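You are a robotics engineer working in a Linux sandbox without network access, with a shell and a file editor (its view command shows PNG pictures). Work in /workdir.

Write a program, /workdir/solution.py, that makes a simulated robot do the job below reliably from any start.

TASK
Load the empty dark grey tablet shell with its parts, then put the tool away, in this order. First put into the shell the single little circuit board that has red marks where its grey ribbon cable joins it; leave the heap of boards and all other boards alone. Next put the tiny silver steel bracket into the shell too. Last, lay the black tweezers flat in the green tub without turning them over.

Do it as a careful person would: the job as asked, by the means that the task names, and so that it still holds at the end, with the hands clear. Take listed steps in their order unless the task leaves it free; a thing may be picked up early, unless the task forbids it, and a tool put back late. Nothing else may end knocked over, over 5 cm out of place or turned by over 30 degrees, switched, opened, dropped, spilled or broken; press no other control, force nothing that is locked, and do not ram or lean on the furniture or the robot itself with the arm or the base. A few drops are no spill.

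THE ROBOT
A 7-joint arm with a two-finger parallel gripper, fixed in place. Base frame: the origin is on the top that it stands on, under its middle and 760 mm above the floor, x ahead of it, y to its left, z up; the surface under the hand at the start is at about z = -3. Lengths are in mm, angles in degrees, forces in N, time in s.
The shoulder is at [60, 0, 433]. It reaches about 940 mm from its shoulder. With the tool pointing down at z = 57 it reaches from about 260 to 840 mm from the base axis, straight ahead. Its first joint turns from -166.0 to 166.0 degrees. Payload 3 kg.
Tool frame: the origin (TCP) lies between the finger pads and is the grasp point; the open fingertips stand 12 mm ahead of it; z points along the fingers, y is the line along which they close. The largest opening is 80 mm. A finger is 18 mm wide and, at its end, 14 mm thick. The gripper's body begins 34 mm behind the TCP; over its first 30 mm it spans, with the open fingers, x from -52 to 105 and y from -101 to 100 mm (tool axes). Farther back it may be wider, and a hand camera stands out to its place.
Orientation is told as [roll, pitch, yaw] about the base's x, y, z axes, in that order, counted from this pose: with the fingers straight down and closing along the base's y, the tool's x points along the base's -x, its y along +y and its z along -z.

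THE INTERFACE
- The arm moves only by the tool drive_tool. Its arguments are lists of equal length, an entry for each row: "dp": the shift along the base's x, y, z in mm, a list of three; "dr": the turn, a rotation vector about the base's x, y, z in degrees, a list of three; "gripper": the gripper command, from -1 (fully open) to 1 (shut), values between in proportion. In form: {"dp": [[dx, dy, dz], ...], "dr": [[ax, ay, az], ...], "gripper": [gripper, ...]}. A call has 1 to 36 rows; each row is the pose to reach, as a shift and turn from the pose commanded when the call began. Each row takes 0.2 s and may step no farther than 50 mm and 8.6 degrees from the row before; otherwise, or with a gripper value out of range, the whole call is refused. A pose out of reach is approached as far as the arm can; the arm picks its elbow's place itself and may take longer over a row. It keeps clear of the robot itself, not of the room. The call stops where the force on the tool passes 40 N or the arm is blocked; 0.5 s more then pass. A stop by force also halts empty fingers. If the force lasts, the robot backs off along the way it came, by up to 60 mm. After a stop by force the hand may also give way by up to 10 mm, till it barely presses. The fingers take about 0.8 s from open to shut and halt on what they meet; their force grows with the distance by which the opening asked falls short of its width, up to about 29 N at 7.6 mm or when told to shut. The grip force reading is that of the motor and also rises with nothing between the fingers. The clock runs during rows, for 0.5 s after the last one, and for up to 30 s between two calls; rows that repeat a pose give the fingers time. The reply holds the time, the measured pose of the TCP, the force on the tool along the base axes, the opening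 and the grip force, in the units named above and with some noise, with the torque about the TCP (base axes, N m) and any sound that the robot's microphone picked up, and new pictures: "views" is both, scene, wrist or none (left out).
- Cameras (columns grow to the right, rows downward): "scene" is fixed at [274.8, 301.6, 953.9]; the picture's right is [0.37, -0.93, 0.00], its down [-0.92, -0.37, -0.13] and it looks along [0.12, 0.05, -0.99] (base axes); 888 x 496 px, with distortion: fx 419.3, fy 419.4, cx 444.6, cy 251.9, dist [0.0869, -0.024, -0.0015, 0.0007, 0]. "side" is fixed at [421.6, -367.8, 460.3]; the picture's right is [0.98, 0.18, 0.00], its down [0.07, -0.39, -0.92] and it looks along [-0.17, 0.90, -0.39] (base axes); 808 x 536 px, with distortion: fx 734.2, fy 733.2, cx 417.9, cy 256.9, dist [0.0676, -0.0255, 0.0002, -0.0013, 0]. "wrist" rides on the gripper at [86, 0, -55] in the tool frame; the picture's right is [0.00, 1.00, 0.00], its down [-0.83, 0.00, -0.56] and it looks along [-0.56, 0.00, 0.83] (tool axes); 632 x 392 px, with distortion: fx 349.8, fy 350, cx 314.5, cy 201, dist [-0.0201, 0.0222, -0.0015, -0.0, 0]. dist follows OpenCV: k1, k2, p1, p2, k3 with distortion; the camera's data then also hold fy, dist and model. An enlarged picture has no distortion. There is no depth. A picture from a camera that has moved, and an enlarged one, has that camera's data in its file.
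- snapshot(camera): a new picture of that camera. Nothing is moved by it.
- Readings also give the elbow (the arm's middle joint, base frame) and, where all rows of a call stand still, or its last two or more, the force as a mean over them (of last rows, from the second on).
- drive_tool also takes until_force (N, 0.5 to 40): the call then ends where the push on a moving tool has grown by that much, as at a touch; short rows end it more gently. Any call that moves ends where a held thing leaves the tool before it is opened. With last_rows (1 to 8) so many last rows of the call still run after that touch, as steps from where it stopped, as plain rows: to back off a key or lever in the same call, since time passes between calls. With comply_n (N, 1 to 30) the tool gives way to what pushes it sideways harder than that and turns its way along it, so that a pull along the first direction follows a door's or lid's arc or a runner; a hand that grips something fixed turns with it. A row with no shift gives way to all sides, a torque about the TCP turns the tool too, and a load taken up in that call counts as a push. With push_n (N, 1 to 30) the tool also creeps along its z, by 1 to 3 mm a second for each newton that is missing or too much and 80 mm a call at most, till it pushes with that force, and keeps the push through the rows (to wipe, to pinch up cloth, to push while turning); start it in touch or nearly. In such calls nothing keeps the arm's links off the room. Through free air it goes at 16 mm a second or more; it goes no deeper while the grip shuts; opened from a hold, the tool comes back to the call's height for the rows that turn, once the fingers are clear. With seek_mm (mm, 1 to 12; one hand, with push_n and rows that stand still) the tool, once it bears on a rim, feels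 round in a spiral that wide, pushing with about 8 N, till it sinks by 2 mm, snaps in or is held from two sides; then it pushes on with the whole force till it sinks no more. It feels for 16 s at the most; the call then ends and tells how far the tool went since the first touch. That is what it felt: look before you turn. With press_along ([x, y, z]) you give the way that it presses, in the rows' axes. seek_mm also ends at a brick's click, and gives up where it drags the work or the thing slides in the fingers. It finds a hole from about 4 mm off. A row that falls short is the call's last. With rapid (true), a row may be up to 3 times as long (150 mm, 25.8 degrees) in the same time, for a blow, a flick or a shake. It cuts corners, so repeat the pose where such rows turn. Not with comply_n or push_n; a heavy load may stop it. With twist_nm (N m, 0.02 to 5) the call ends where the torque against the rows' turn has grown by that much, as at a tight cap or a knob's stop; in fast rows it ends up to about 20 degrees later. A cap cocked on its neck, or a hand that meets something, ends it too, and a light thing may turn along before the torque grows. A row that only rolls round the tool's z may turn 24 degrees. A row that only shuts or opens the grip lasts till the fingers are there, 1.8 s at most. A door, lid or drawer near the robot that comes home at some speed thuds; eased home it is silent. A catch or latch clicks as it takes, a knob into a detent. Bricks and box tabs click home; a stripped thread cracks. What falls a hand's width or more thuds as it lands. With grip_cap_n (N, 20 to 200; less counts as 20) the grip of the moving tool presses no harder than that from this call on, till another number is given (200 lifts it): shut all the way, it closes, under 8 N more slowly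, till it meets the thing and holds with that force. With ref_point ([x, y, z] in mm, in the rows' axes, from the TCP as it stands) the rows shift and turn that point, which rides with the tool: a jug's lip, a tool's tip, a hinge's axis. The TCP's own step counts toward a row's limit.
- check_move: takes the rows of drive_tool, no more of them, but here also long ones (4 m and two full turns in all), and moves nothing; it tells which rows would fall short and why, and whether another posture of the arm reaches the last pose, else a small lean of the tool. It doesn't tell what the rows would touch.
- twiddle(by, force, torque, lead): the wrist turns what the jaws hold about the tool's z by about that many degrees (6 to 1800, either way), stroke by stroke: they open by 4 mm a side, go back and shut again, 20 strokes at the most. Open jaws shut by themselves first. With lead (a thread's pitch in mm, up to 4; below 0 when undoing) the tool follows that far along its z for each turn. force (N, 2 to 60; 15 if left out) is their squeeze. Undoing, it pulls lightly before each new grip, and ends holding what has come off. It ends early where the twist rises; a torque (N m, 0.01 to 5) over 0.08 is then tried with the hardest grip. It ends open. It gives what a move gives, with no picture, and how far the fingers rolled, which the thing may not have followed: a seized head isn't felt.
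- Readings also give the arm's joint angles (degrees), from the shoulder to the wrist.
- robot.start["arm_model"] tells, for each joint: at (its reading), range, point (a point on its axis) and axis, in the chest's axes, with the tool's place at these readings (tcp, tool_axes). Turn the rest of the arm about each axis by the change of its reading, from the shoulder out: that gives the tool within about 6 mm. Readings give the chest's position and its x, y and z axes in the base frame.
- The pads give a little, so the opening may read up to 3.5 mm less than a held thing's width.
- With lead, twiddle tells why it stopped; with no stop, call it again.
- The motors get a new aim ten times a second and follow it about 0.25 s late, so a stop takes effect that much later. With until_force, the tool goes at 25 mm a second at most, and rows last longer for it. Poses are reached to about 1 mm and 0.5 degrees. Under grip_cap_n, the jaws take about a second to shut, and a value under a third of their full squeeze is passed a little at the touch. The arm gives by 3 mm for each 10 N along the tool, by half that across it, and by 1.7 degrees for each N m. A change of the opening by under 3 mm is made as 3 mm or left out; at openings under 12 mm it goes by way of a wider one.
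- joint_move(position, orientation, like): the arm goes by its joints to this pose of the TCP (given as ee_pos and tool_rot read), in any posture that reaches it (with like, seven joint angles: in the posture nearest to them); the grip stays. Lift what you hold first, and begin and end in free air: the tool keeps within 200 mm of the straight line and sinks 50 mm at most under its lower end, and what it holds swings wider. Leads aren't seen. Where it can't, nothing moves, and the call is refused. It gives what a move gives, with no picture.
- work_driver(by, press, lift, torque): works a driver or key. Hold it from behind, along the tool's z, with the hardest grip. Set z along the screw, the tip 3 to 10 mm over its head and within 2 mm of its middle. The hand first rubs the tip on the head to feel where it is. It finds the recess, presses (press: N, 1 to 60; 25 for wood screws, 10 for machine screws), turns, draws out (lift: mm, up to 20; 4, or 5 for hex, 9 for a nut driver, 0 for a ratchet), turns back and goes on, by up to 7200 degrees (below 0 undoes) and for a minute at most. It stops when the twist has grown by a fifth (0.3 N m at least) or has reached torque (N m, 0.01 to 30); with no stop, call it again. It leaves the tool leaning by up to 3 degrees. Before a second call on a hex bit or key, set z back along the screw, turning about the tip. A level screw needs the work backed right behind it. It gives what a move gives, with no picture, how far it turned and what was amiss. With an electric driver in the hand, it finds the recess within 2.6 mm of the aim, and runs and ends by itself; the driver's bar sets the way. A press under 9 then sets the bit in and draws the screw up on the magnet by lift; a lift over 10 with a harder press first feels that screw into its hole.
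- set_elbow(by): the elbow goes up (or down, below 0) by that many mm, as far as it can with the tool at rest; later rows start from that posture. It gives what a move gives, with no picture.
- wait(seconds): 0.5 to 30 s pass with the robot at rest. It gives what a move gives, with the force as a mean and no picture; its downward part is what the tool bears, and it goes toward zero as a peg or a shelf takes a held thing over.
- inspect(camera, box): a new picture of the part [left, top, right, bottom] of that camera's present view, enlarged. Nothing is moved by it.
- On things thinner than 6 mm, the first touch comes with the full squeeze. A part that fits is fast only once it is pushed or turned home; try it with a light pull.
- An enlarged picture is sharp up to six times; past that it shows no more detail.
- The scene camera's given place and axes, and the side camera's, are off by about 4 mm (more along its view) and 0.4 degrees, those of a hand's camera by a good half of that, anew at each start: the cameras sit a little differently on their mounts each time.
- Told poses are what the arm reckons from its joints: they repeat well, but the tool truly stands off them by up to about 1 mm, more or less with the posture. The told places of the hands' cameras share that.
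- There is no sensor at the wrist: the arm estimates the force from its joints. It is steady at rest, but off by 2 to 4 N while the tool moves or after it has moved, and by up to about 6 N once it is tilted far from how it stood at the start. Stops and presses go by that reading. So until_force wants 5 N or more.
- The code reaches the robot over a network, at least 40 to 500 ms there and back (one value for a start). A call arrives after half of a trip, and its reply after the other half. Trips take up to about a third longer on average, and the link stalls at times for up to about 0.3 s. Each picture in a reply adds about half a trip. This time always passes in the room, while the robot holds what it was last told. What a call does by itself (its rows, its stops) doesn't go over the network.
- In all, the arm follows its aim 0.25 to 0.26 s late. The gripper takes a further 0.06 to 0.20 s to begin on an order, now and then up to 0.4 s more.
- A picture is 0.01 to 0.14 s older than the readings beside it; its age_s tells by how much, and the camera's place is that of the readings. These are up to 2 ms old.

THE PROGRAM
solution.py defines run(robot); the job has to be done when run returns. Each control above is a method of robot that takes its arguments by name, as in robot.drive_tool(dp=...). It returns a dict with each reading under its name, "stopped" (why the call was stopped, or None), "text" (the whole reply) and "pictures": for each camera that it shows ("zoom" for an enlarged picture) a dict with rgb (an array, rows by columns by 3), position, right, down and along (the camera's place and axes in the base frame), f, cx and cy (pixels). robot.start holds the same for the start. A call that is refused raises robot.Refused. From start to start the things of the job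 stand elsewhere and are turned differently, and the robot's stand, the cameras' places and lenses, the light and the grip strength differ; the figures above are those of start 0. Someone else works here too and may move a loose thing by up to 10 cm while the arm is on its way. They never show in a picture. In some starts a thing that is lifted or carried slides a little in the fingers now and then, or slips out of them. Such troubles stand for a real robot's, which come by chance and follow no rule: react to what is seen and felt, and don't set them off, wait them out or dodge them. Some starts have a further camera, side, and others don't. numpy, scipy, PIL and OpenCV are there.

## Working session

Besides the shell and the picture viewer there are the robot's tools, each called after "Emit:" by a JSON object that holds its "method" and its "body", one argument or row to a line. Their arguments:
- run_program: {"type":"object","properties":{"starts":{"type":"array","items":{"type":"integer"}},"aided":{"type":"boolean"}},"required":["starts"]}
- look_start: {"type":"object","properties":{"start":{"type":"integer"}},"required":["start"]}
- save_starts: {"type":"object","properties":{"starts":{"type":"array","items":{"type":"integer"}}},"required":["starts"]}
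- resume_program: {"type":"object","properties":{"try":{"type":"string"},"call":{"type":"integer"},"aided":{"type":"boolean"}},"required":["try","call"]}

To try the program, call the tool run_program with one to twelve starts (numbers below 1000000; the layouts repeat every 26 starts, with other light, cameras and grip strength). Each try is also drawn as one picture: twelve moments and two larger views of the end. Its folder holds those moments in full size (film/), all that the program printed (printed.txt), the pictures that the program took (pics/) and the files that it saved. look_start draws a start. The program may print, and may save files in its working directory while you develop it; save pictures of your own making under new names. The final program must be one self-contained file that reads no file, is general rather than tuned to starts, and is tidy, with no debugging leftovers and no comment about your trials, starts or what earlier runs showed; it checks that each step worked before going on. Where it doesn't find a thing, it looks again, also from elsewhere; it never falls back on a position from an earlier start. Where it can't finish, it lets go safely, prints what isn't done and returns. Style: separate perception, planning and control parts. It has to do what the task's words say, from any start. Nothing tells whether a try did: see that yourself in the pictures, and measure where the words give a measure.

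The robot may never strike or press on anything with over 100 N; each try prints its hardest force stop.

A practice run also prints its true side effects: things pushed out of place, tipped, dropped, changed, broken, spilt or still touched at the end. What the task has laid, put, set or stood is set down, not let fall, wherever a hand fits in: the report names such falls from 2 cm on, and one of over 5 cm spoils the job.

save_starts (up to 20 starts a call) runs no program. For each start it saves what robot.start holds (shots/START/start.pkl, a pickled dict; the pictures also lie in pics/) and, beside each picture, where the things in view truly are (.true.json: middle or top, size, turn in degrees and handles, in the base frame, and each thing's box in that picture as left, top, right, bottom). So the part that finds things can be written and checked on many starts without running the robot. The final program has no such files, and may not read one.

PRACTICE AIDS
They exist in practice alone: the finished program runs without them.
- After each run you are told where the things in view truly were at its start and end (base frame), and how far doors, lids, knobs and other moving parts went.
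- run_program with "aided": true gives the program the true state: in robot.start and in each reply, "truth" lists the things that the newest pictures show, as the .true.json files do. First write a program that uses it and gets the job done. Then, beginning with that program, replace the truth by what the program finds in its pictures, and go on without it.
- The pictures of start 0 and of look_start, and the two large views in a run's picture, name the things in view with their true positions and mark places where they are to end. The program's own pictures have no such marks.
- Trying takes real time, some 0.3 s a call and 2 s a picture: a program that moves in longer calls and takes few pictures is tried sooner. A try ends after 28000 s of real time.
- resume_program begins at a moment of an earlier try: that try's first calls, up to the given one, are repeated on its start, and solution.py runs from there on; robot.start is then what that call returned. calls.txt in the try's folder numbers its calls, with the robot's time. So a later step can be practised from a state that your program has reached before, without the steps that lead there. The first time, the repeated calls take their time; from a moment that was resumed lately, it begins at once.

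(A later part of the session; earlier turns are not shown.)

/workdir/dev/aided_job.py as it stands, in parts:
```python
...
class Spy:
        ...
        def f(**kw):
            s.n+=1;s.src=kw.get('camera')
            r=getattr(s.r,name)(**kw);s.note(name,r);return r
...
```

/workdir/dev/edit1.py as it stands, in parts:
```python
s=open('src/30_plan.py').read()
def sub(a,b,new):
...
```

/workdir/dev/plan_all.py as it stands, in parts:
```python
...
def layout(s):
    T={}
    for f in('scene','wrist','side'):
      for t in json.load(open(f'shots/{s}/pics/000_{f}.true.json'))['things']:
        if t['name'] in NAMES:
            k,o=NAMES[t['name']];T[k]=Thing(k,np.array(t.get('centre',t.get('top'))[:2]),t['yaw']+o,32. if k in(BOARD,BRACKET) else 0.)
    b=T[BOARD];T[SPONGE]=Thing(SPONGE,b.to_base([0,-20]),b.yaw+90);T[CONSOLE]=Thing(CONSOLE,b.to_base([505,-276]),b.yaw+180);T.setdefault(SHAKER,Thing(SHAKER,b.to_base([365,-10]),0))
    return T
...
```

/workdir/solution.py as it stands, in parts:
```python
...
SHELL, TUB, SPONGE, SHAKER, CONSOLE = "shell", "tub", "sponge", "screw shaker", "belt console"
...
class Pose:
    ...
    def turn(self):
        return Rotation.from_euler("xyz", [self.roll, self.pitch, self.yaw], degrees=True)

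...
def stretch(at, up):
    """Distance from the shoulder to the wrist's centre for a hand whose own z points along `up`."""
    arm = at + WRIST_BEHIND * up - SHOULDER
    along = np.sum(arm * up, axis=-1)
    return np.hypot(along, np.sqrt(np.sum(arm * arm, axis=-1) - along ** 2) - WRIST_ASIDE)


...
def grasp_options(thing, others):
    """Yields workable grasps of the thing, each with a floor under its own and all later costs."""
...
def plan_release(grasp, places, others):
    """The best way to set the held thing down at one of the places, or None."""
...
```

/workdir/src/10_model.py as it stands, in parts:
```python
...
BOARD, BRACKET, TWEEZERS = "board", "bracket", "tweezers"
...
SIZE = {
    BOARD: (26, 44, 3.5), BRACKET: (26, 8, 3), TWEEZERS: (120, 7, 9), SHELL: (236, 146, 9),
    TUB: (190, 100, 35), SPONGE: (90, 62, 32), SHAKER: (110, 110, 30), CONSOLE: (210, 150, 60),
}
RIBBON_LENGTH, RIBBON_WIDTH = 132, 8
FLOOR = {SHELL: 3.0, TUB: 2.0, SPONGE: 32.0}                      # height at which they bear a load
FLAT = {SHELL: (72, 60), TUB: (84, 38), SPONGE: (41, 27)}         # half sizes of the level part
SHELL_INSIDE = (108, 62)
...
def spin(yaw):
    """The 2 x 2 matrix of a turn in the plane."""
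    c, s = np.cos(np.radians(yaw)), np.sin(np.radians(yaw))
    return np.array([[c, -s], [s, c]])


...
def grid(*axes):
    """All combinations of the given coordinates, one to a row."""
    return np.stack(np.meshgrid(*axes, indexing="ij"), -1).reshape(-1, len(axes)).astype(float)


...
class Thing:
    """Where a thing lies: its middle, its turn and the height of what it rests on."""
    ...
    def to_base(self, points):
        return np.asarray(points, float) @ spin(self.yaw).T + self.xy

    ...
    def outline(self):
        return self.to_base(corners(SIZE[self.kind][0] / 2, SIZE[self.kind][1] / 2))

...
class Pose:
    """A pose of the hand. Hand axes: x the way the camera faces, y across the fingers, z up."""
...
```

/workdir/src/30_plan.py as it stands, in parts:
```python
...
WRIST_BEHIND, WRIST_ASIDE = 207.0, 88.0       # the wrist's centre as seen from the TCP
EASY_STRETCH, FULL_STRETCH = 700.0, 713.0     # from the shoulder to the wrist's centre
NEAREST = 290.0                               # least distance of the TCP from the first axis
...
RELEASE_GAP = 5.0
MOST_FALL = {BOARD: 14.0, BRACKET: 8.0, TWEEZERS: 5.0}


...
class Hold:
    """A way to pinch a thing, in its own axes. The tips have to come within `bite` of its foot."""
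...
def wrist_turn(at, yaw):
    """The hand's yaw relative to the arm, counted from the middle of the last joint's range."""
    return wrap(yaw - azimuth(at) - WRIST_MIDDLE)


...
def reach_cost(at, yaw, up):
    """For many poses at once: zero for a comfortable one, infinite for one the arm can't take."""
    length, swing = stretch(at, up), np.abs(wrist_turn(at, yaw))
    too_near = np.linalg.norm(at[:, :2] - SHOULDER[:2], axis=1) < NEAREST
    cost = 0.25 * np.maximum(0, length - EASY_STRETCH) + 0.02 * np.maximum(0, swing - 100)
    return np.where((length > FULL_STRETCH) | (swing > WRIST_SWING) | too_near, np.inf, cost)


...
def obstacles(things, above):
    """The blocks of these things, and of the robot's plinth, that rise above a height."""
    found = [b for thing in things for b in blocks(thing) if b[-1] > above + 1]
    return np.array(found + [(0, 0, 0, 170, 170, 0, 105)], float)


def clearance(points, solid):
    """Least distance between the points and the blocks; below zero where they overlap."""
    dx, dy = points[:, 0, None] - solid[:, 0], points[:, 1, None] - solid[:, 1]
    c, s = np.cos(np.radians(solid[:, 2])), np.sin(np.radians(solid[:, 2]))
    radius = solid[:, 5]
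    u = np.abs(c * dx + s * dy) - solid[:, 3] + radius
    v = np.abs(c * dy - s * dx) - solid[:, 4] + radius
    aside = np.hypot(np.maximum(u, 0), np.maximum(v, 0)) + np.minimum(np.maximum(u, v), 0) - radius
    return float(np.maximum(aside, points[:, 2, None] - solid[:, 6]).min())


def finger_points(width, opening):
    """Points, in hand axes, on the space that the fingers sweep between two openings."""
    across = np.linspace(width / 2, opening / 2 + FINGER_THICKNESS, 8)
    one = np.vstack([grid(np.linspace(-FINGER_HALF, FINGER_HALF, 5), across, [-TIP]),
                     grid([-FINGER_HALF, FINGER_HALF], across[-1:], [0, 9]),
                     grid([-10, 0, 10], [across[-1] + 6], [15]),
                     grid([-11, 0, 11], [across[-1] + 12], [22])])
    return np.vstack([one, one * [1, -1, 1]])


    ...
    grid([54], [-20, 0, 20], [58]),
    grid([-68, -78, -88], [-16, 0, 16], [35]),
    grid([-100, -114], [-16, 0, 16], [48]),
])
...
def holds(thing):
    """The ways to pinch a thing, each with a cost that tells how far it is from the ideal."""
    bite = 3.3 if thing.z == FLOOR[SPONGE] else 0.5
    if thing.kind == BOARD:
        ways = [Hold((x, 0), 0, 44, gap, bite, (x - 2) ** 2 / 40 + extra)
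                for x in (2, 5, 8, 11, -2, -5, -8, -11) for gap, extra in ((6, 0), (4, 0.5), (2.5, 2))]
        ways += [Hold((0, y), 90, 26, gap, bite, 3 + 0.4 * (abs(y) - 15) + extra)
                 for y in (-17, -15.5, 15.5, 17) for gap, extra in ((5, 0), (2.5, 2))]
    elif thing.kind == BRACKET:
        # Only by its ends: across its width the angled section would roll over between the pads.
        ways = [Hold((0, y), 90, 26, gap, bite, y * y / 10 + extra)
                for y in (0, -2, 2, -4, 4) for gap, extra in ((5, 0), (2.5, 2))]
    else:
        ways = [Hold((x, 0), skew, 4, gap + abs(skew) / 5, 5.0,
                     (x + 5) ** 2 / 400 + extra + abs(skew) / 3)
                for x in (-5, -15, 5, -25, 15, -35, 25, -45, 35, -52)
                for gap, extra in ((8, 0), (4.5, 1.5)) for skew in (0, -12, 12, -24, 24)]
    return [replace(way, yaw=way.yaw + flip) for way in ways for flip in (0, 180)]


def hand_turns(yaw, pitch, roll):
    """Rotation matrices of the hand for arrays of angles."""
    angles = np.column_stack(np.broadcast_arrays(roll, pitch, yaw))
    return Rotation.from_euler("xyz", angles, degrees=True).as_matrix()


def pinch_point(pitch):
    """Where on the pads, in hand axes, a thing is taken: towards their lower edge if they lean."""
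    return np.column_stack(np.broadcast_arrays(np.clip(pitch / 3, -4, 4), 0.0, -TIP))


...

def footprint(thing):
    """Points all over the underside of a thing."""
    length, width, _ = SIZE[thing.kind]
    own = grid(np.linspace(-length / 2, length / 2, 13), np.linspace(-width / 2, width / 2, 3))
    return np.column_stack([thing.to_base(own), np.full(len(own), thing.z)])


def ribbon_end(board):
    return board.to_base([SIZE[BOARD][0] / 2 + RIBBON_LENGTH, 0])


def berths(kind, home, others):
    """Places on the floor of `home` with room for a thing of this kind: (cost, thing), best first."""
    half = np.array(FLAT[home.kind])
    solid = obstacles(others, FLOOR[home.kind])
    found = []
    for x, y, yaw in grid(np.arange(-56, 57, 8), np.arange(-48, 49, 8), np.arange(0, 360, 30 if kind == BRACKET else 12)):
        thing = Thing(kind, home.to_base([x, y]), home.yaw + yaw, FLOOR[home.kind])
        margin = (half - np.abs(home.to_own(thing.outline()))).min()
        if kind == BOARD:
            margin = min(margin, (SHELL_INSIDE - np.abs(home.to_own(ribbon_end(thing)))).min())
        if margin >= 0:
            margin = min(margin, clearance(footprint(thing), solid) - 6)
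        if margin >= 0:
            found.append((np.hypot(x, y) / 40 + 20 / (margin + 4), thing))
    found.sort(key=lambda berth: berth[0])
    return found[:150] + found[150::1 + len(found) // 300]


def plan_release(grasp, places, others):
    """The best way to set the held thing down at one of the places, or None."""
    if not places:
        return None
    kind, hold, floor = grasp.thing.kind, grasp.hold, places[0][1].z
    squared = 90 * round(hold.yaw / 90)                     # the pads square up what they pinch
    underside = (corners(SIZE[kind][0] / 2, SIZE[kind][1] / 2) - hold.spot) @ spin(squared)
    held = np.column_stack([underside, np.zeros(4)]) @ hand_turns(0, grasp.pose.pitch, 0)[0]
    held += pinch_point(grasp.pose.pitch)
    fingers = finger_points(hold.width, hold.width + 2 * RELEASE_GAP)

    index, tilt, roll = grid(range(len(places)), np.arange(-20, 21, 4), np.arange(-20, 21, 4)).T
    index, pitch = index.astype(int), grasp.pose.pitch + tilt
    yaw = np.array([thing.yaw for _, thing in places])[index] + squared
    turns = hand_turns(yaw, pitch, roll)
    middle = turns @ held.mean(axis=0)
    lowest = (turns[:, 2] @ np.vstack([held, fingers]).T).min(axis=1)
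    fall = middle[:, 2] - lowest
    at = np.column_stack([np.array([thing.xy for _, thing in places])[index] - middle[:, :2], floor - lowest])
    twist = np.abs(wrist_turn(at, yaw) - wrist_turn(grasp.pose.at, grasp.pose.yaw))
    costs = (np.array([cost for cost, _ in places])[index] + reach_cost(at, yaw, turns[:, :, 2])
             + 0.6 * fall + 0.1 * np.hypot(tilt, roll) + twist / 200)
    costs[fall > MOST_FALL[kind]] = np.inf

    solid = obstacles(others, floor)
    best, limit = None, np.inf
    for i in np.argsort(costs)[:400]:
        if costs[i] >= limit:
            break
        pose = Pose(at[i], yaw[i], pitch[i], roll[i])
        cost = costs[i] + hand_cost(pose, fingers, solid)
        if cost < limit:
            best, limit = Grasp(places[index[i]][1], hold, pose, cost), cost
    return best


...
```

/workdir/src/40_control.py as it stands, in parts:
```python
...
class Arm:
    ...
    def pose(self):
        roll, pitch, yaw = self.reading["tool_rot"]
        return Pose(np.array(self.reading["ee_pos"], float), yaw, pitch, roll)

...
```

```bash
cd /workdir; cat > dev/ed.py <<'E'
class F:
    def __init__(s,p):s.p=p;s.s=open(p).read()
    def sub(s,a,b,new):
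        i=s.s.index(a);j=s.s.index(b,i) if b else len(s.s);s.s=s.s[:i]+new+s.s[j:];return s
    def rep(s,a,b):
        assert a in s.s,a
        s.s=s.s.replace(a,b);return s
    def __enter__(s):return s
    def __exit__(s,t,*a):
        if t is None:open(s.p,'w').write(s.s)
E
cat > dev/e.py <<'E'
from ed import F
with F('src/30_plan.py') as f:
    f.rep("700.0, 713.0","700.0, 717.0")
    f.rep("cost = 0.25 * np.maximum(0, length - EASY_STRETCH)","cost = 0.025 * np.maximum(0, length - EASY_STRETCH) ** 2")
    f.rep("""    grid([-68, -78, -88], [-16, 0, 16], [35]),
    grid([-100, -114], [-16, 0, 16], [48]),""","""    grid([-84, -97], [-15, 0, 15], [44]),
    grid([-72, -113], [-15, 0, 15], [60]),""")
    f.rep("np.clip(pitch / 3, -4, 4)","np.clip(pitch / 3.2, -8, 8)")
    f.sub("        ways += [Hold((0, y), 90, 26","    elif thing.kind == BRACKET","""        ways += [Hold((0, y), 90 + skew, 26, gap + abs(skew) / 6, bite,
                      3 + 0.4 * abs(abs(y) - 15) + extra + abs(skew) / 1.5)
                 for y in (-17, -15.5, -13, 13, 15.5, 17) for gap, extra in ((5, 0), (2.5, 2))
                 for skew in (0, -6, 6, -12, 12)]
""")
    f.sub("def footprint","def plan_release",'''def ribbon_end(board):
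    return board.to_base([SIZE[BOARD][0] / 2 + RIBBON_LENGTH, 0])


def berths(kind, home, others):
    """Places on the floor of `home` with room for a thing of this kind: (cost, thing), best first."""
    spots = grid(np.arange(-56, 57, 7), np.arange(-49, 50, 7), np.arange(0, 360, 10))
    turns = spin(spots[:, 2]).transpose(2, 1, 0)

    def laid(points):
        return np.atleast_2d(points) @ turns + spots[:, None, :2]

    sample = Thing(kind, np.zeros(2), 0.0)
    margins = (FLAT[home.kind] - np.abs(laid(sample.outline()))).min(axis=(1, 2))
    if kind == BOARD:
        margins = np.minimum(margins, (SHELL_INSIDE - np.abs(laid(ribbon_end(sample)))).min(axis=(1, 2)))
    undersides = laid(grid(np.linspace(-0.5, 0.5, 9), [-0.5, 0, 0.5]) * SIZE[kind][:2])
    undersides = np.insert(home.to_base(undersides), 2, FLOOR[home.kind], axis=2)
    margins = np.minimum(margins, clearance(undersides, obstacles(others, FLOOR[home.kind])) - 6)
    costs = np.hypot(spots[:, 0], spots[:, 1]) / 40 + 20 / (np.abs(margins) + 4)
    order = [i for i in np.argsort(costs) if margins[i] >= 0]
    return [(costs[i], Thing(kind, home.to_base(spots[i, :2]), home.yaw + spots[i, 2], FLOOR[home.kind]))
            for i in order[:150] + order[150::1 + len(order) // 700]]


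''')
    f.sub('def clearance','def finger_points','''def clearance(points, solid):
    """Least distance between a set of points and the blocks; below zero where they overlap."""
    dx, dy = points[..., 0, None] - solid[:, 0], points[..., 1, None] - solid[:, 1]
    c, s = np.cos(np.radians(solid[:, 2])), np.sin(np.radians(solid[:, 2]))
    radius = solid[:, 5]
    u = np.abs(c * dx + s * dy) - solid[:, 3] + radius
    v = np.abs(c * dy - s * dx) - solid[:, 4] + radius
    aside = np.hypot(np.maximum(u, 0), np.maximum(v, 0)) + np.minimum(np.maximum(u, v), 0) - radius
    return np.maximum(aside, points[..., 2, None] - solid[:, 6]).min(axis=(-2, -1))


''')
    f.sub("    index, tilt, roll = grid(","    solid = obstacles(others, floor)",'''    tilt, roll = grid(np.arange(-20, 21, 4), np.arange(-20, 21, 4)).T
    leans = hand_turns(0, grasp.pose.pitch + tilt, roll)
    middle = leans @ held.mean(axis=0)
    lowest = (leans[:, 2] @ np.vstack([held, fingers]).T).min(axis=1)
    fall = middle[:, 2] - lowest
    allowed = np.flatnonzero((fall <= MOST_FALL[kind]) & (np.abs(roll) <= MOST_ROLL[kind]))

    place, lean = grid(range(len(places)), allowed).astype(int).T
    yaw = np.array([thing.yaw for _, thing in places])[place] + squared
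    xy = np.array([thing.xy for _, thing in places])[place]
    at = np.column_stack([xy - np.einsum("ijn,nj->ni", spin(yaw), middle[lean, :2]), floor - lowest[lean]])
    up = np.column_stack([np.einsum("ijn,nj->ni", spin(yaw), leans[lean, :2, 2]), leans[lean, 2, 2]])
    twist = np.abs(wrist_turn(at, yaw) - wrist_turn(grasp.pose.at, grasp.pose.yaw))
    costs = (np.array([cost for cost, _ in places])[place] + reach_cost(at, yaw, up) + twist / 200
             + (0.6 * fall + 0.1 * np.hypot(tilt, roll))[lean])

''')
    f.rep("Pose(at[i], yaw[i], pitch[i], roll[i])\n        cost","Pose(at[i], yaw[i], grasp.pose.pitch + tilt[lean[i]], roll[lean[i]])\n        cost").rep("places[index[i]]","places[place[i]]")
    f.rep("TWEEZERS: 5.0}","TWEEZERS: 5.0}\nMOST_ROLL = {BOARD: 20.0, BRACKET: 20.0, TWEEZERS: 4.0}")
E
python3 dev/e.py;cat src/10_model.py src/30_plan.py src/40_control.py dev/aided_job.py > solution.py; python3 dev/plan_all.py | grep -E "^ ?(0|1|3|8|9|15|20|24|25) |NONE"
```

```text
 0 | (2, 0) 0 g6 0,0 c1 > 0,0 c3 | (0, 0) 90 g5 0,0 c0 > 0,0 c2 | (-5, 0) 0 g8 0,0 c1 > 0,0 c2  6.2
 1 | (0, -15.5) 90 g5 16,-4 c8 > 28,0 c10 | (0, 0) 90 g5 -24,0 c3 > -20,0 c8 | (-5, 0) 0 g8 0,0 c2 > 0,0 c2  8.4
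 3 | NONE | (0, 0) 90 g5 -24,0 c4 > -24,0 c2 | NONE  3.4
 8 | (-5, 0) 0 g6 0,0 c2 > 0,0 c3 | (0, 0) 90 g5 0,0 c0 > 0,0 c2 | (-35, 0) 0 g8 12,0 c4 > 12,0 c4  8.4
 9 | (2, 0) 0 g6 0,0 c1 > 0,0 c3 | (0, 0) 90 g5 0,0 c0 > 0,0 c2 | (25, 0) 0 g8 -4,-8 c9 > -4,0 c3  5.2
15 | (2, 0) 0 g6 0,0 c0 > 0,0 c3 | (0, 0) 90 g5 0,0 c0 > 0,0 c2 | (25, 0) 0 g8 12,0 c5 > 12,0 c4  7.3
20 | (2, 0) 0 g6 0,0 c1 > 0,0 c3 | (0, 0) 90 g5 0,0 c0 > 0,0 c2 | (-52, 0) 0 g8 -24,-12 c21 > -20,0 c5  2.9
24 | (2, 0) 0 g6 0,0 c1 > 0,0 c4 | (0, 0) 90 g5 0,0 c0 > 0,0 c2 | NONE  2.5
25 | (5, 0) 0 g6 4,0 c2 > -16,-4 c10 | (0, 0) 90 g5 12,-4 c4 > 24,0 c6 | (5, 0) 0 g8 0,0 c2 > 0,0 c3  11.8
```

```bash
cd /workdir; cat > dev/t1.py <<'E'
from plan_all import *
import solution
for s,k,h in((3,BOARD,SHELL),(3,TWEEZERS,TUB),(24,TWEEZERS,TUB)):
    T=layout(s);ot=[x for x in T.values() if x.kind!=k and not(k==TWEEZERS and x.kind in(BOARD,BRACKET))]
    for name,o in(('free',[]),('real',ot)):
        gs=sorted((g for _,g in grasp_options(T[k],o)),key=lambda g:g.cost)
        print(s,k,name,len(gs))
        pl=berths(k,T[h],ot)
        for g in gs[:3]:
            r=plan_release(g,pl,ot)
            print('   ',g.hold.spot,g.hold.yaw,g.hold.gap,g.pose.pitch,g.pose.roll,round(g.cost,1),round(stretch(g.pose.at,g.pose.turn.apply([0,0,1])),1),round(wrist_turn(g.pose.at,g.pose.yaw)),r and round(r.cost,1))
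E
python3 dev/t1.py
```

```text
3 board free 0
3 board real 0
3 tweezers free 74
    (35, 0) 180 8.0 -24.0 -12.0 15.3 707.7 3 None
    (35, 0) 180 8.0 -28.0 -12.0 16.2 704.5 3 None
    (35, 0) 180 8.0 -28.0 -8.0 16.3 710.2 3 None
3 tweezers real 36
    (35, 0) 180 8.0 -24.0 -12.0 18.2 707.7 3 None
    (35, 0) 180 4.5 -20.0 -12.0 18.7 711.4 3 None
    (35, 0) 180 8.0 -28.0 -8.0 18.8 710.2 3 None
24 tweezers free 0
24 tweezers real 0
```

```bash
cd /workdir && ls . src dev runs && cat src/10_model.py src/30_plan.py
```

```text
.:
dev
pics
runs
shots
solution.py
src
start0
v

dev:
aided_job.py
e.py
ed.py
edit1.py
lib0.py
mont.py
plan_all.py
spy.py
summ.py
t1.py

runs:
003_start0
004_start0
005_start1
005_start11
005_start20
006_start20
007_start3

src:
10_model.py
30_plan.py
40_control.py
"""Loads the tablet shell with the marked board and the bracket, then lays the tweezers in the tub.

Parts: things and geometry, perception, planning, control, and the job that ties them together.
Lengths are in mm, angles in degrees, forces in N, places in the robot's base frame.
"""
import itertools
from dataclasses import dataclass, replace

import cv2
import numpy as np
from scipy import ndimage, optimize
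from scipy.spatial.transform import Rotation

# ======================================================================================
# Things and geometry
# ======================================================================================

BOARD, BRACKET, TWEEZERS = "board", "bracket", "tweezers"
SHELL, TUB, SPONGE, SHAKER, CONSOLE = "shell", "tub", "sponge", "screw shaker", "belt console"

# Length along the thing's own x, width and height. The board's x runs along its ribbon,
# that of the tweezers towards their tips.
SIZE = {
    BOARD: (26, 44, 3.5), BRACKET: (26, 8, 3), TWEEZERS: (120, 7, 9), SHELL: (236, 146, 9),
    TUB: (190, 100, 35), SPONGE: (90, 62, 32), SHAKER: (110, 110, 30), CONSOLE: (210, 150, 60),
}
RIBBON_LENGTH, RIBBON_WIDTH = 132, 8
FLOOR = {SHELL: 3.0, TUB: 2.0, SPONGE: 32.0}                      # height at which they bear a load
FLAT = {SHELL: (72, 60), TUB: (84, 38), SPONGE: (41, 27)}         # half sizes of the level part
SHELL_INSIDE = (108, 62)
STOP_BUTTON = (60, 0)


def spin(yaw):
    """The 2 x 2 matrix of a turn in the plane."""
    c, s = np.cos(np.radians(yaw)), np.sin(np.radians(yaw))
    return np.array([[c, -s], [s, c]])


def heading(vector):
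    return float(np.degrees(np.arctan2(vector[1], vector[0])))


def wrap(angle, period=360.0):
    return (angle + period / 2) % period - period / 2


def corners(half_x, half_y):
    return np.array([[1, 1], [-1, 1], [-1, -1], [1, -1]]) * [half_x, half_y]


def grid(*axes):
    """All combinations of the given coordinates, one to a row."""
    return np.stack(np.meshgrid(*axes, indexing="ij"), -1).reshape(-1, len(axes)).astype(float)


@dataclass(frozen=True, eq=False)
class Thing:
    """Where a thing lies: its middle, its turn and the height of what it rests on."""
    kind: str
    xy: np.ndarray
    yaw: float
    z: float = 0.0
    score: float = 0.0

    def to_base(self, points):
        return np.asarray(points, float) @ spin(self.yaw).T + self.xy

    def to_own(self, points):
        return (np.asarray(points, float) - self.xy) @ spin(self.yaw)

    def covers(self, points, margin=0.0):
        return bool(np.all(np.abs(self.to_own(points)) <= np.array(SIZE[self.kind][:2]) / 2 + margin))

    def outline(self):
        return self.to_base(corners(SIZE[self.kind][0] / 2, SIZE[self.kind][1] / 2))

    def shift_from(self, other):
        """How far a corner of this sighting lies from the nearest corner of the other, at most."""
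        gaps = np.linalg.norm(self.outline()[:, None] - other.outline()[None], axis=2)
        return float(gaps.min(axis=1).max())


@dataclass(frozen=True, eq=False)
class Pose:
    """A pose of the hand. Hand axes: x the way the camera faces, y across the fingers, z up."""
    at: np.ndarray
    yaw: float
    pitch: float = 0.0
    roll: float = 0.0

    @property
    def turn(self):
        return Rotation.from_euler("xyz", [self.roll, self.pitch, self.yaw], degrees=True)

    def shifted(self, by):
        return replace(self, at=self.at + by)

    def raised(self, by):
        return self.shifted([0, 0, by])

    def at_height(self, z):
        return self.raised(z - self.at[2])


# ======================================================================================
# Planning
# ======================================================================================

SHOULDER = np.array([60.0, 0.0, 433.0])
WRIST_BEHIND, WRIST_ASIDE = 207.0, 88.0       # the wrist's centre as seen from the TCP
EASY_STRETCH, FULL_STRETCH = 700.0, 717.0     # from the shoulder to the wrist's centre
NEAREST = 290.0                               # least distance of the TCP from the first axis
WRIST_MIDDLE, WRIST_SWING = 45.0, 150.0       # the hand's yaw, counted from straight outwards
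TIP, FINGER_HALF, FINGER_THICKNESS = 12.0, 9.0, 14.0
RELEASE_GAP = 5.0
MOST_FALL = {BOARD: 14.0, BRACKET: 8.0, TWEEZERS: 5.0}
MOST_ROLL = {BOARD: 20.0, BRACKET: 20.0, TWEEZERS: 4.0}


@dataclass(frozen=True)
class Hold:
    """A way to pinch a thing, in its own axes. The tips have to come within `bite` of its foot."""
    spot: tuple
    yaw: float
    width: float
    gap: float
    bite: float
    cost: float

    @property
    def opening(self):
        return self.width + 2 * self.gap


@dataclass(frozen=True, eq=False)
class Grasp:
    """The hand's pose with the thing between its fingers, where it is taken or set down."""
    thing: Thing
    hold: Hold
    pose: Pose
    cost: float


def azimuth(at):
    return np.degrees(np.arctan2(at[..., 1] - SHOULDER[1], at[..., 0] - SHOULDER[0]))


def wrist_turn(at, yaw):
    """The hand's yaw relative to the arm, counted from the middle of the last joint's range."""
    return wrap(yaw - azimuth(at) - WRIST_MIDDLE)


def stretch(at, up):
    """Distance from the shoulder to the wrist's centre for a hand whose own z points along `up`."""
    arm = at + WRIST_BEHIND * up - SHOULDER
    along = np.sum(arm * up, axis=-1)
    return np.hypot(along, np.sqrt(np.sum(arm * arm, axis=-1) - along ** 2) - WRIST_ASIDE)


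def reach_cost(at, yaw, up):
    """For many poses at once: zero for a comfortable one, infinite for one the arm can't take."""
    length, swing = stretch(at, up), np.abs(wrist_turn(at, yaw))
    too_near = np.linalg.norm(at[:, :2] - SHOULDER[:2], axis=1) < NEAREST
    cost = 0.025 * np.maximum(0, length - EASY_STRETCH) ** 2 + 0.02 * np.maximum(0, swing - 100)
    return np.where((length > FULL_STRETCH) | (swing > WRIST_SWING) | too_near, np.inf, cost)


def blocks(thing):
    """The thing as upright blocks: x, y, yaw, half length, half width, corner radius, top."""
    length, width, height = SIZE[thing.kind]
    a, b = length / 2, width / 2
    if thing.kind in (SHELL, TUB):
        end, side = (20, 5) if thing.kind == SHELL else (2, 2)
        parts = [(s * (a - end), 0, end, b, 0, height) for s in (-1, 1)]
        parts += [(0, s * (b - side), a, side, 0, height) for s in (-1, 1)]
    else:
        parts = [(0, 0, a, b, {SHAKER: a, SPONGE: 7}.get(thing.kind, 0), height)]
    if thing.kind == BOARD:
        parts.append((a + RIBBON_LENGTH / 2, 0, RIBBON_LENGTH / 2, RIBBON_WIDTH / 2, 0, height))
    if thing.kind == CONSOLE:
        parts.append((*STOP_BUTTON, 32, 32, 32, 105))
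    return [(*thing.to_base(p[:2]), thing.yaw, *p[2:5], thing.z + p[5]) for p in parts]


def obstacles(things, above):
    """The blocks of these things, and of the robot's plinth, that rise above a height."""
    found = [b for thing in things for b in blocks(thing) if b[-1] > above + 1]
    return np.array(found + [(0, 0, 0, 170, 170, 0, 105)], float)


def clearance(points, solid):
    """Least distance between a set of points and the blocks; below zero where they overlap."""
    dx, dy = points[..., 0, None] - solid[:, 0], points[..., 1, None] - solid[:, 1]
    c, s = np.cos(np.radians(solid[:, 2])), np.sin(np.radians(solid[:, 2]))
    radius = solid[:, 5]
    u = np.abs(c * dx + s * dy) - solid[:, 3] + radius
    v = np.abs(c * dy - s * dx) - solid[:, 4] + radius
    aside = np.hypot(np.maximum(u, 0), np.maximum(v, 0)) + np.minimum(np.maximum(u, v), 0) - radius
    return np.maximum(aside, points[..., 2, None] - solid[:, 6]).min(axis=(-2, -1))


def finger_points(width, opening):
    """Points, in hand axes, on the space that the fingers sweep between two openings."""
    across = np.linspace(width / 2, opening / 2 + FINGER_THICKNESS, 8)
    one = np.vstack([grid(np.linspace(-FINGER_HALF, FINGER_HALF, 5), across, [-TIP]),
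                     grid([-FINGER_HALF, FINGER_HALF], across[-1:], [0, 9]),
                     grid([-10, 0, 10], [across[-1] + 6], [15]),
                     grid([-11, 0, 11], [across[-1] + 12], [22])])
    return np.vstack([one, one * [1, -1, 1]])


BODY_POINTS = np.vstack([
    grid([-21, 0, 21], np.linspace(-101, 101, 35), [34]),
    grid([-32, 32], np.linspace(-101, 101, 15), [85]),
    grid([54], [-20, 0, 20], [58]),
    grid([-84, -97], [-15, 0, 15], [44]),
    grid([-72, -113], [-15, 0, 15], [60]),
])


def hand_cost(pose, fingers, solid):
    """Grows as the hand nears an obstacle; infinite where it would touch one."""
    turn = pose.turn
    tips = clearance(turn.apply(fingers) + pose.at, solid)
    body = turn.apply(BODY_POINTS) + pose.at
    room = min(clearance(body, solid), body[:, 2].min())
    if tips < 0.5 or room < 4:
        return np.inf
    return 8.0 / tips ** 1.5 + 60.0 / room ** 1.5


def holds(thing):
    """The ways to pinch a thing, each with a cost that tells how far it is from the ideal."""
    bite = 3.3 if thing.z == FLOOR[SPONGE] else 0.5
    if thing.kind == BOARD:
        ways = [Hold((x, 0), 0, 44, gap, bite, (x - 2) ** 2 / 40 + extra)
                for x in (2, 5, 8, 11, -2, -5, -8, -11) for gap, extra in ((6, 0), (4, 0.5), (2.5, 2))]
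        ways += [Hold((0, y), 90 + skew, 26, gap + abs(skew) / 6, bite,
                      3 + 0.4 * abs(abs(y) - 15) + extra + abs(skew) / 1.5)
                 for y in (-17, -15.5, -13, 13, 15.5, 17) for gap, extra in ((5, 0), (2.5, 2))
                 for skew in (0, -6, 6, -12, 12)]
    elif thing.kind == BRACKET:
        # Only by its ends: across its width the angled section would roll over between the pads.
        ways = [Hold((0, y), 90, 26, gap, bite, y * y / 10 + extra)
                for y in (0, -2, 2, -4, 4) for gap, extra in ((5, 0), (2.5, 2))]
    else:
        ways = [Hold((x, 0), skew, 4, gap + abs(skew) / 5, 5.0,
                     (x + 5) ** 2 / 400 + extra + abs(skew) / 3)
                for x in (-5, -15, 5, -25, 15, -35, 25, -45, 35, -52)
                for gap, extra in ((8, 0), (4.5, 1.5)) for skew in (0, -12, 12, -24, 24)]
    return [replace(way, yaw=way.yaw + flip) for way in ways for flip in (0, 180)]


def hand_turns(yaw, pitch, roll):
    """Rotation matrices of the hand for arrays of angles."""
    angles = np.column_stack(np.broadcast_arrays(roll, pitch, yaw))
    return Rotation.from_euler("xyz", angles, degrees=True).as_matrix()


def pinch_point(pitch):
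    """Where on the pads, in hand axes, a thing is taken: towards their lower edge if they lean."""
    return np.column_stack(np.broadcast_arrays(np.clip(pitch / 3.2, -8, 8), 0.0, -TIP))


def grasp_options(thing, others):
    """Yields workable grasps of the thing, each with a floor under its own and all later costs."""
    solid = obstacles(others, thing.z)
    pitch, roll = grid(np.arange(-40, 41, 4), np.arange(-12, 13, 4)).T
    options = []
    for hold in holds(thing):
        yaw = thing.yaw + hold.yaw
        turns = hand_turns(yaw, pitch, roll)
        at = np.append(thing.to_base(hold.spot), 0) - np.einsum("nij,nj->ni", turns, pinch_point(pitch))
        at[:, 2] = thing.z - (turns[:, 2] @ finger_points(hold.width, hold.opening).T).min(axis=1)
        cost = hold.cost + 0.12 * np.abs(pitch) + 0.5 * np.abs(roll) + reach_cost(at, yaw, turns[:, :, 2])
        level = (hold.width + hold.gap + FINGER_THICKNESS) * np.abs(turns[:, 2, 1]) <= hold.bite
        options += [Grasp(thing, hold, Pose(at[i], yaw, pitch[i], roll[i]), cost[i])
                    for i in np.flatnonzero(level & np.isfinite(cost))]
    for grasp in sorted(options, key=lambda option: option.cost):
        crowding = hand_cost(grasp.pose, finger_points(grasp.hold.width, grasp.hold.opening), solid)
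        if np.isfinite(crowding):
            yield grasp.cost, replace(grasp, cost=grasp.cost + crowding)


def ribbon_end(board):
    return board.to_base([SIZE[BOARD][0] / 2 + RIBBON_LENGTH, 0])


def berths(kind, home, others):
    """Places on the floor of `home` with room for a thing of this kind: (cost, thing), best first."""
    spots = grid(np.arange(-56, 57, 7), np.arange(-49, 50, 7), np.arange(0, 360, 10))
    turns = spin(spots[:, 2]).transpose(2, 1, 0)

    def laid(points):
        return np.atleast_2d(points) @ turns + spots[:, None, :2]

    sample = Thing(kind, np.zeros(2), 0.0)
    margins = (FLAT[home.kind] - np.abs(laid(sample.outline()))).min(axis=(1, 2))
    if kind == BOARD:
        margins = np.minimum(margins, (SHELL_INSIDE - np.abs(laid(ribbon_end(sample)))).min(axis=(1, 2)))
    undersides = laid(grid(np.linspace(-0.5, 0.5, 9), [-0.5, 0, 0.5]) * SIZE[kind][:2])
    undersides = np.insert(home.to_base(undersides), 2, FLOOR[home.kind], axis=2)
    margins = np.minimum(margins, clearance(undersides, obstacles(others, FLOOR[home.kind])) - 6)
    costs = np.hypot(spots[:, 0], spots[:, 1]) / 40 + 20 / (np.abs(margins) + 4)
    order = [i for i in np.argsort(costs) if margins[i] >= 0]
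    return [(costs[i], Thing(kind, home.to_base(spots[i, :2]), home.yaw + spots[i, 2], FLOOR[home.kind]))
            for i in order[:150] + order[150::1 + len(order) // 700]]


def plan_release(grasp, places, others):
    """The best way to set the held thing down at one of the places, or None."""
    if not places:
        return None
    kind, hold, floor = grasp.thing.kind, grasp.hold, places[0][1].z
    squared = 90 * round(hold.yaw / 90)                     # the pads square up what they pinch
    underside = (corners(SIZE[kind][0] / 2, SIZE[kind][1] / 2) - hold.spot) @ spin(squared)
    held = np.column_stack([underside, np.zeros(4)]) @ hand_turns(0, grasp.pose.pitch, 0)[0]
    held += pinch_point(grasp.pose.pitch)
    fingers = finger_points(hold.width, hold.width + 2 * RELEASE_GAP)

    tilt, roll = grid(np.arange(-20, 21, 4), np.arange(-20, 21, 4)).T
    leans = hand_turns(0, grasp.pose.pitch + tilt, roll)
    middle = leans @ held.mean(axis=0)
    lowest = (leans[:, 2] @ np.vstack([held, fingers]).T).min(axis=1)
    fall = middle[:, 2] - lowest
    allowed = np.flatnonzero((fall <= MOST_FALL[kind]) & (np.abs(roll) <= MOST_ROLL[kind]))

    place, lean = grid(range(len(places)), allowed).astype(int).T
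    yaw = np.array([thing.yaw for _, thing in places])[place] + squared
    xy = np.array([thing.xy for _, thing in places])[place]
    at = np.column_stack([xy - np.einsum("ijn,nj->ni", spin(yaw), middle[lean, :2]), floor - lowest[lean]])
    up = np.column_stack([np.einsum("ijn,nj->ni", spin(yaw), leans[lean, :2, 2]), leans[lean, 2, 2]])
    twist = np.abs(wrist_turn(at, yaw) - wrist_turn(grasp.pose.at, grasp.pose.yaw))
    costs = (np.array([cost for cost, _ in places])[place] + reach_cost(at, yaw, up) + twist / 200
             + (0.6 * fall + 0.1 * np.hypot(tilt, roll))[lean])

    solid = obstacles(others, floor)
    best, limit = None, np.inf
    for i in np.argsort(costs)[:400]:
        if costs[i] >= limit:
            break
        pose = Pose(at[i], yaw[i], grasp.pose.pitch + tilt[lean[i]], roll[lean[i]])
        cost = costs[i] + hand_cost(pose, fingers, solid)
        if cost < limit:
            best, limit = Grasp(places[place[i]][1], hold, pose, cost), cost
    return best


def plan_transfer(thing, places, others):
    """The grasp that is best for taking the thing and setting it down at one of the places, or None."""
    best, limit, releases = None, np.inf, {}
    for least, grasp in grasp_options(thing, others) if places else ():
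        if least + places[0][0] >= limit or len(releases) > 80:
            break
        key = (round(grasp.hold.yaw / 90), grasp.pose.pitch, *np.round(np.array(grasp.hold.spot) / 10))
        if key not in releases:
            releases[key] = plan_release(grasp, places, others)
        if releases[key] and grasp.cost + releases[key].cost < limit:
            best, limit = grasp, grasp.cost + releases[key].cost
    return best


def plan_view(spot, height, yaw):
    """A reachable pose at this height whose camera shows the spot, facing about along `yaw`."""
    back = 0.55 * (height - spot[2] + 55) - 86
    outward = azimuth(spot)
    swing = np.clip(wrap(yaw - outward - WRIST_MIDDLE), 10 - WRIST_SWING, WRIST_SWING - 10)
    yaw = outward + WRIST_MIDDLE + swing
    at = np.array([*(spot[:2] - back * spin(yaw)[:, 0]), height])
    radial = np.array([*spin(azimuth(at))[:, 0], 0.0])
    at += radial * max(0.0, NEAREST + 10 - np.linalg.norm(at[:2] - SHOULDER[:2]))
    upright = Rotation.from_euler("z", yaw, degrees=True)
    for step in itertools.count():
        lean = Rotation.from_rotvec(np.cross(radial, [0, 0, 1]) * min(2 * step, 24), degrees=True)
        place = spot + lean.apply(at - spot) - radial * 10 * max(0, step - 12)
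        if stretch(place, lean.apply([0, 0, 1])) <= EASY_STRETCH:
            roll, pitch, yaw = (lean * upright).as_euler("xyz", degrees=True)
            return Pose(place, yaw, pitch, roll)


def plan_path(start, goal, step, turn_step=7.0):
    """Poses from start to goal that swing round the base and keep the wrist within its range."""
    def polar(pose):
        return np.array([np.linalg.norm(pose.at[:2] - SHOULDER[:2]), azimuth(pose.at), pose.at[2],
                         wrist_turn(pose.at, pose.yaw), pose.pitch, pose.roll])
    first, change = polar(start), polar(goal) - polar(start)
    arc = np.radians(change[1]) * (first[0] + max(change[0], 0))
    length = np.linalg.norm([change[0], arc, change[2]])
    angle = abs(change[1] + change[3]) + np.hypot(change[4], change[5])
    count = int(max(length / step, angle / turn_step)) + 1
    shares = np.ones(count) if count < 3 or step < 5 else np.r_[0.33, 0.67, np.ones(count - 2), 0.67, 0.33]
    path = []
    for share in np.cumsum(shares) / shares.sum():
        radius, bearing, z, swing, pitch, roll = first + share * change
        xy = SHOULDER[:2] + radius * spin(bearing)[:, 0]
        path.append(Pose(np.array([*xy, z]), bearing + WRIST_MIDDLE + swing, pitch, roll))
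    return path
```

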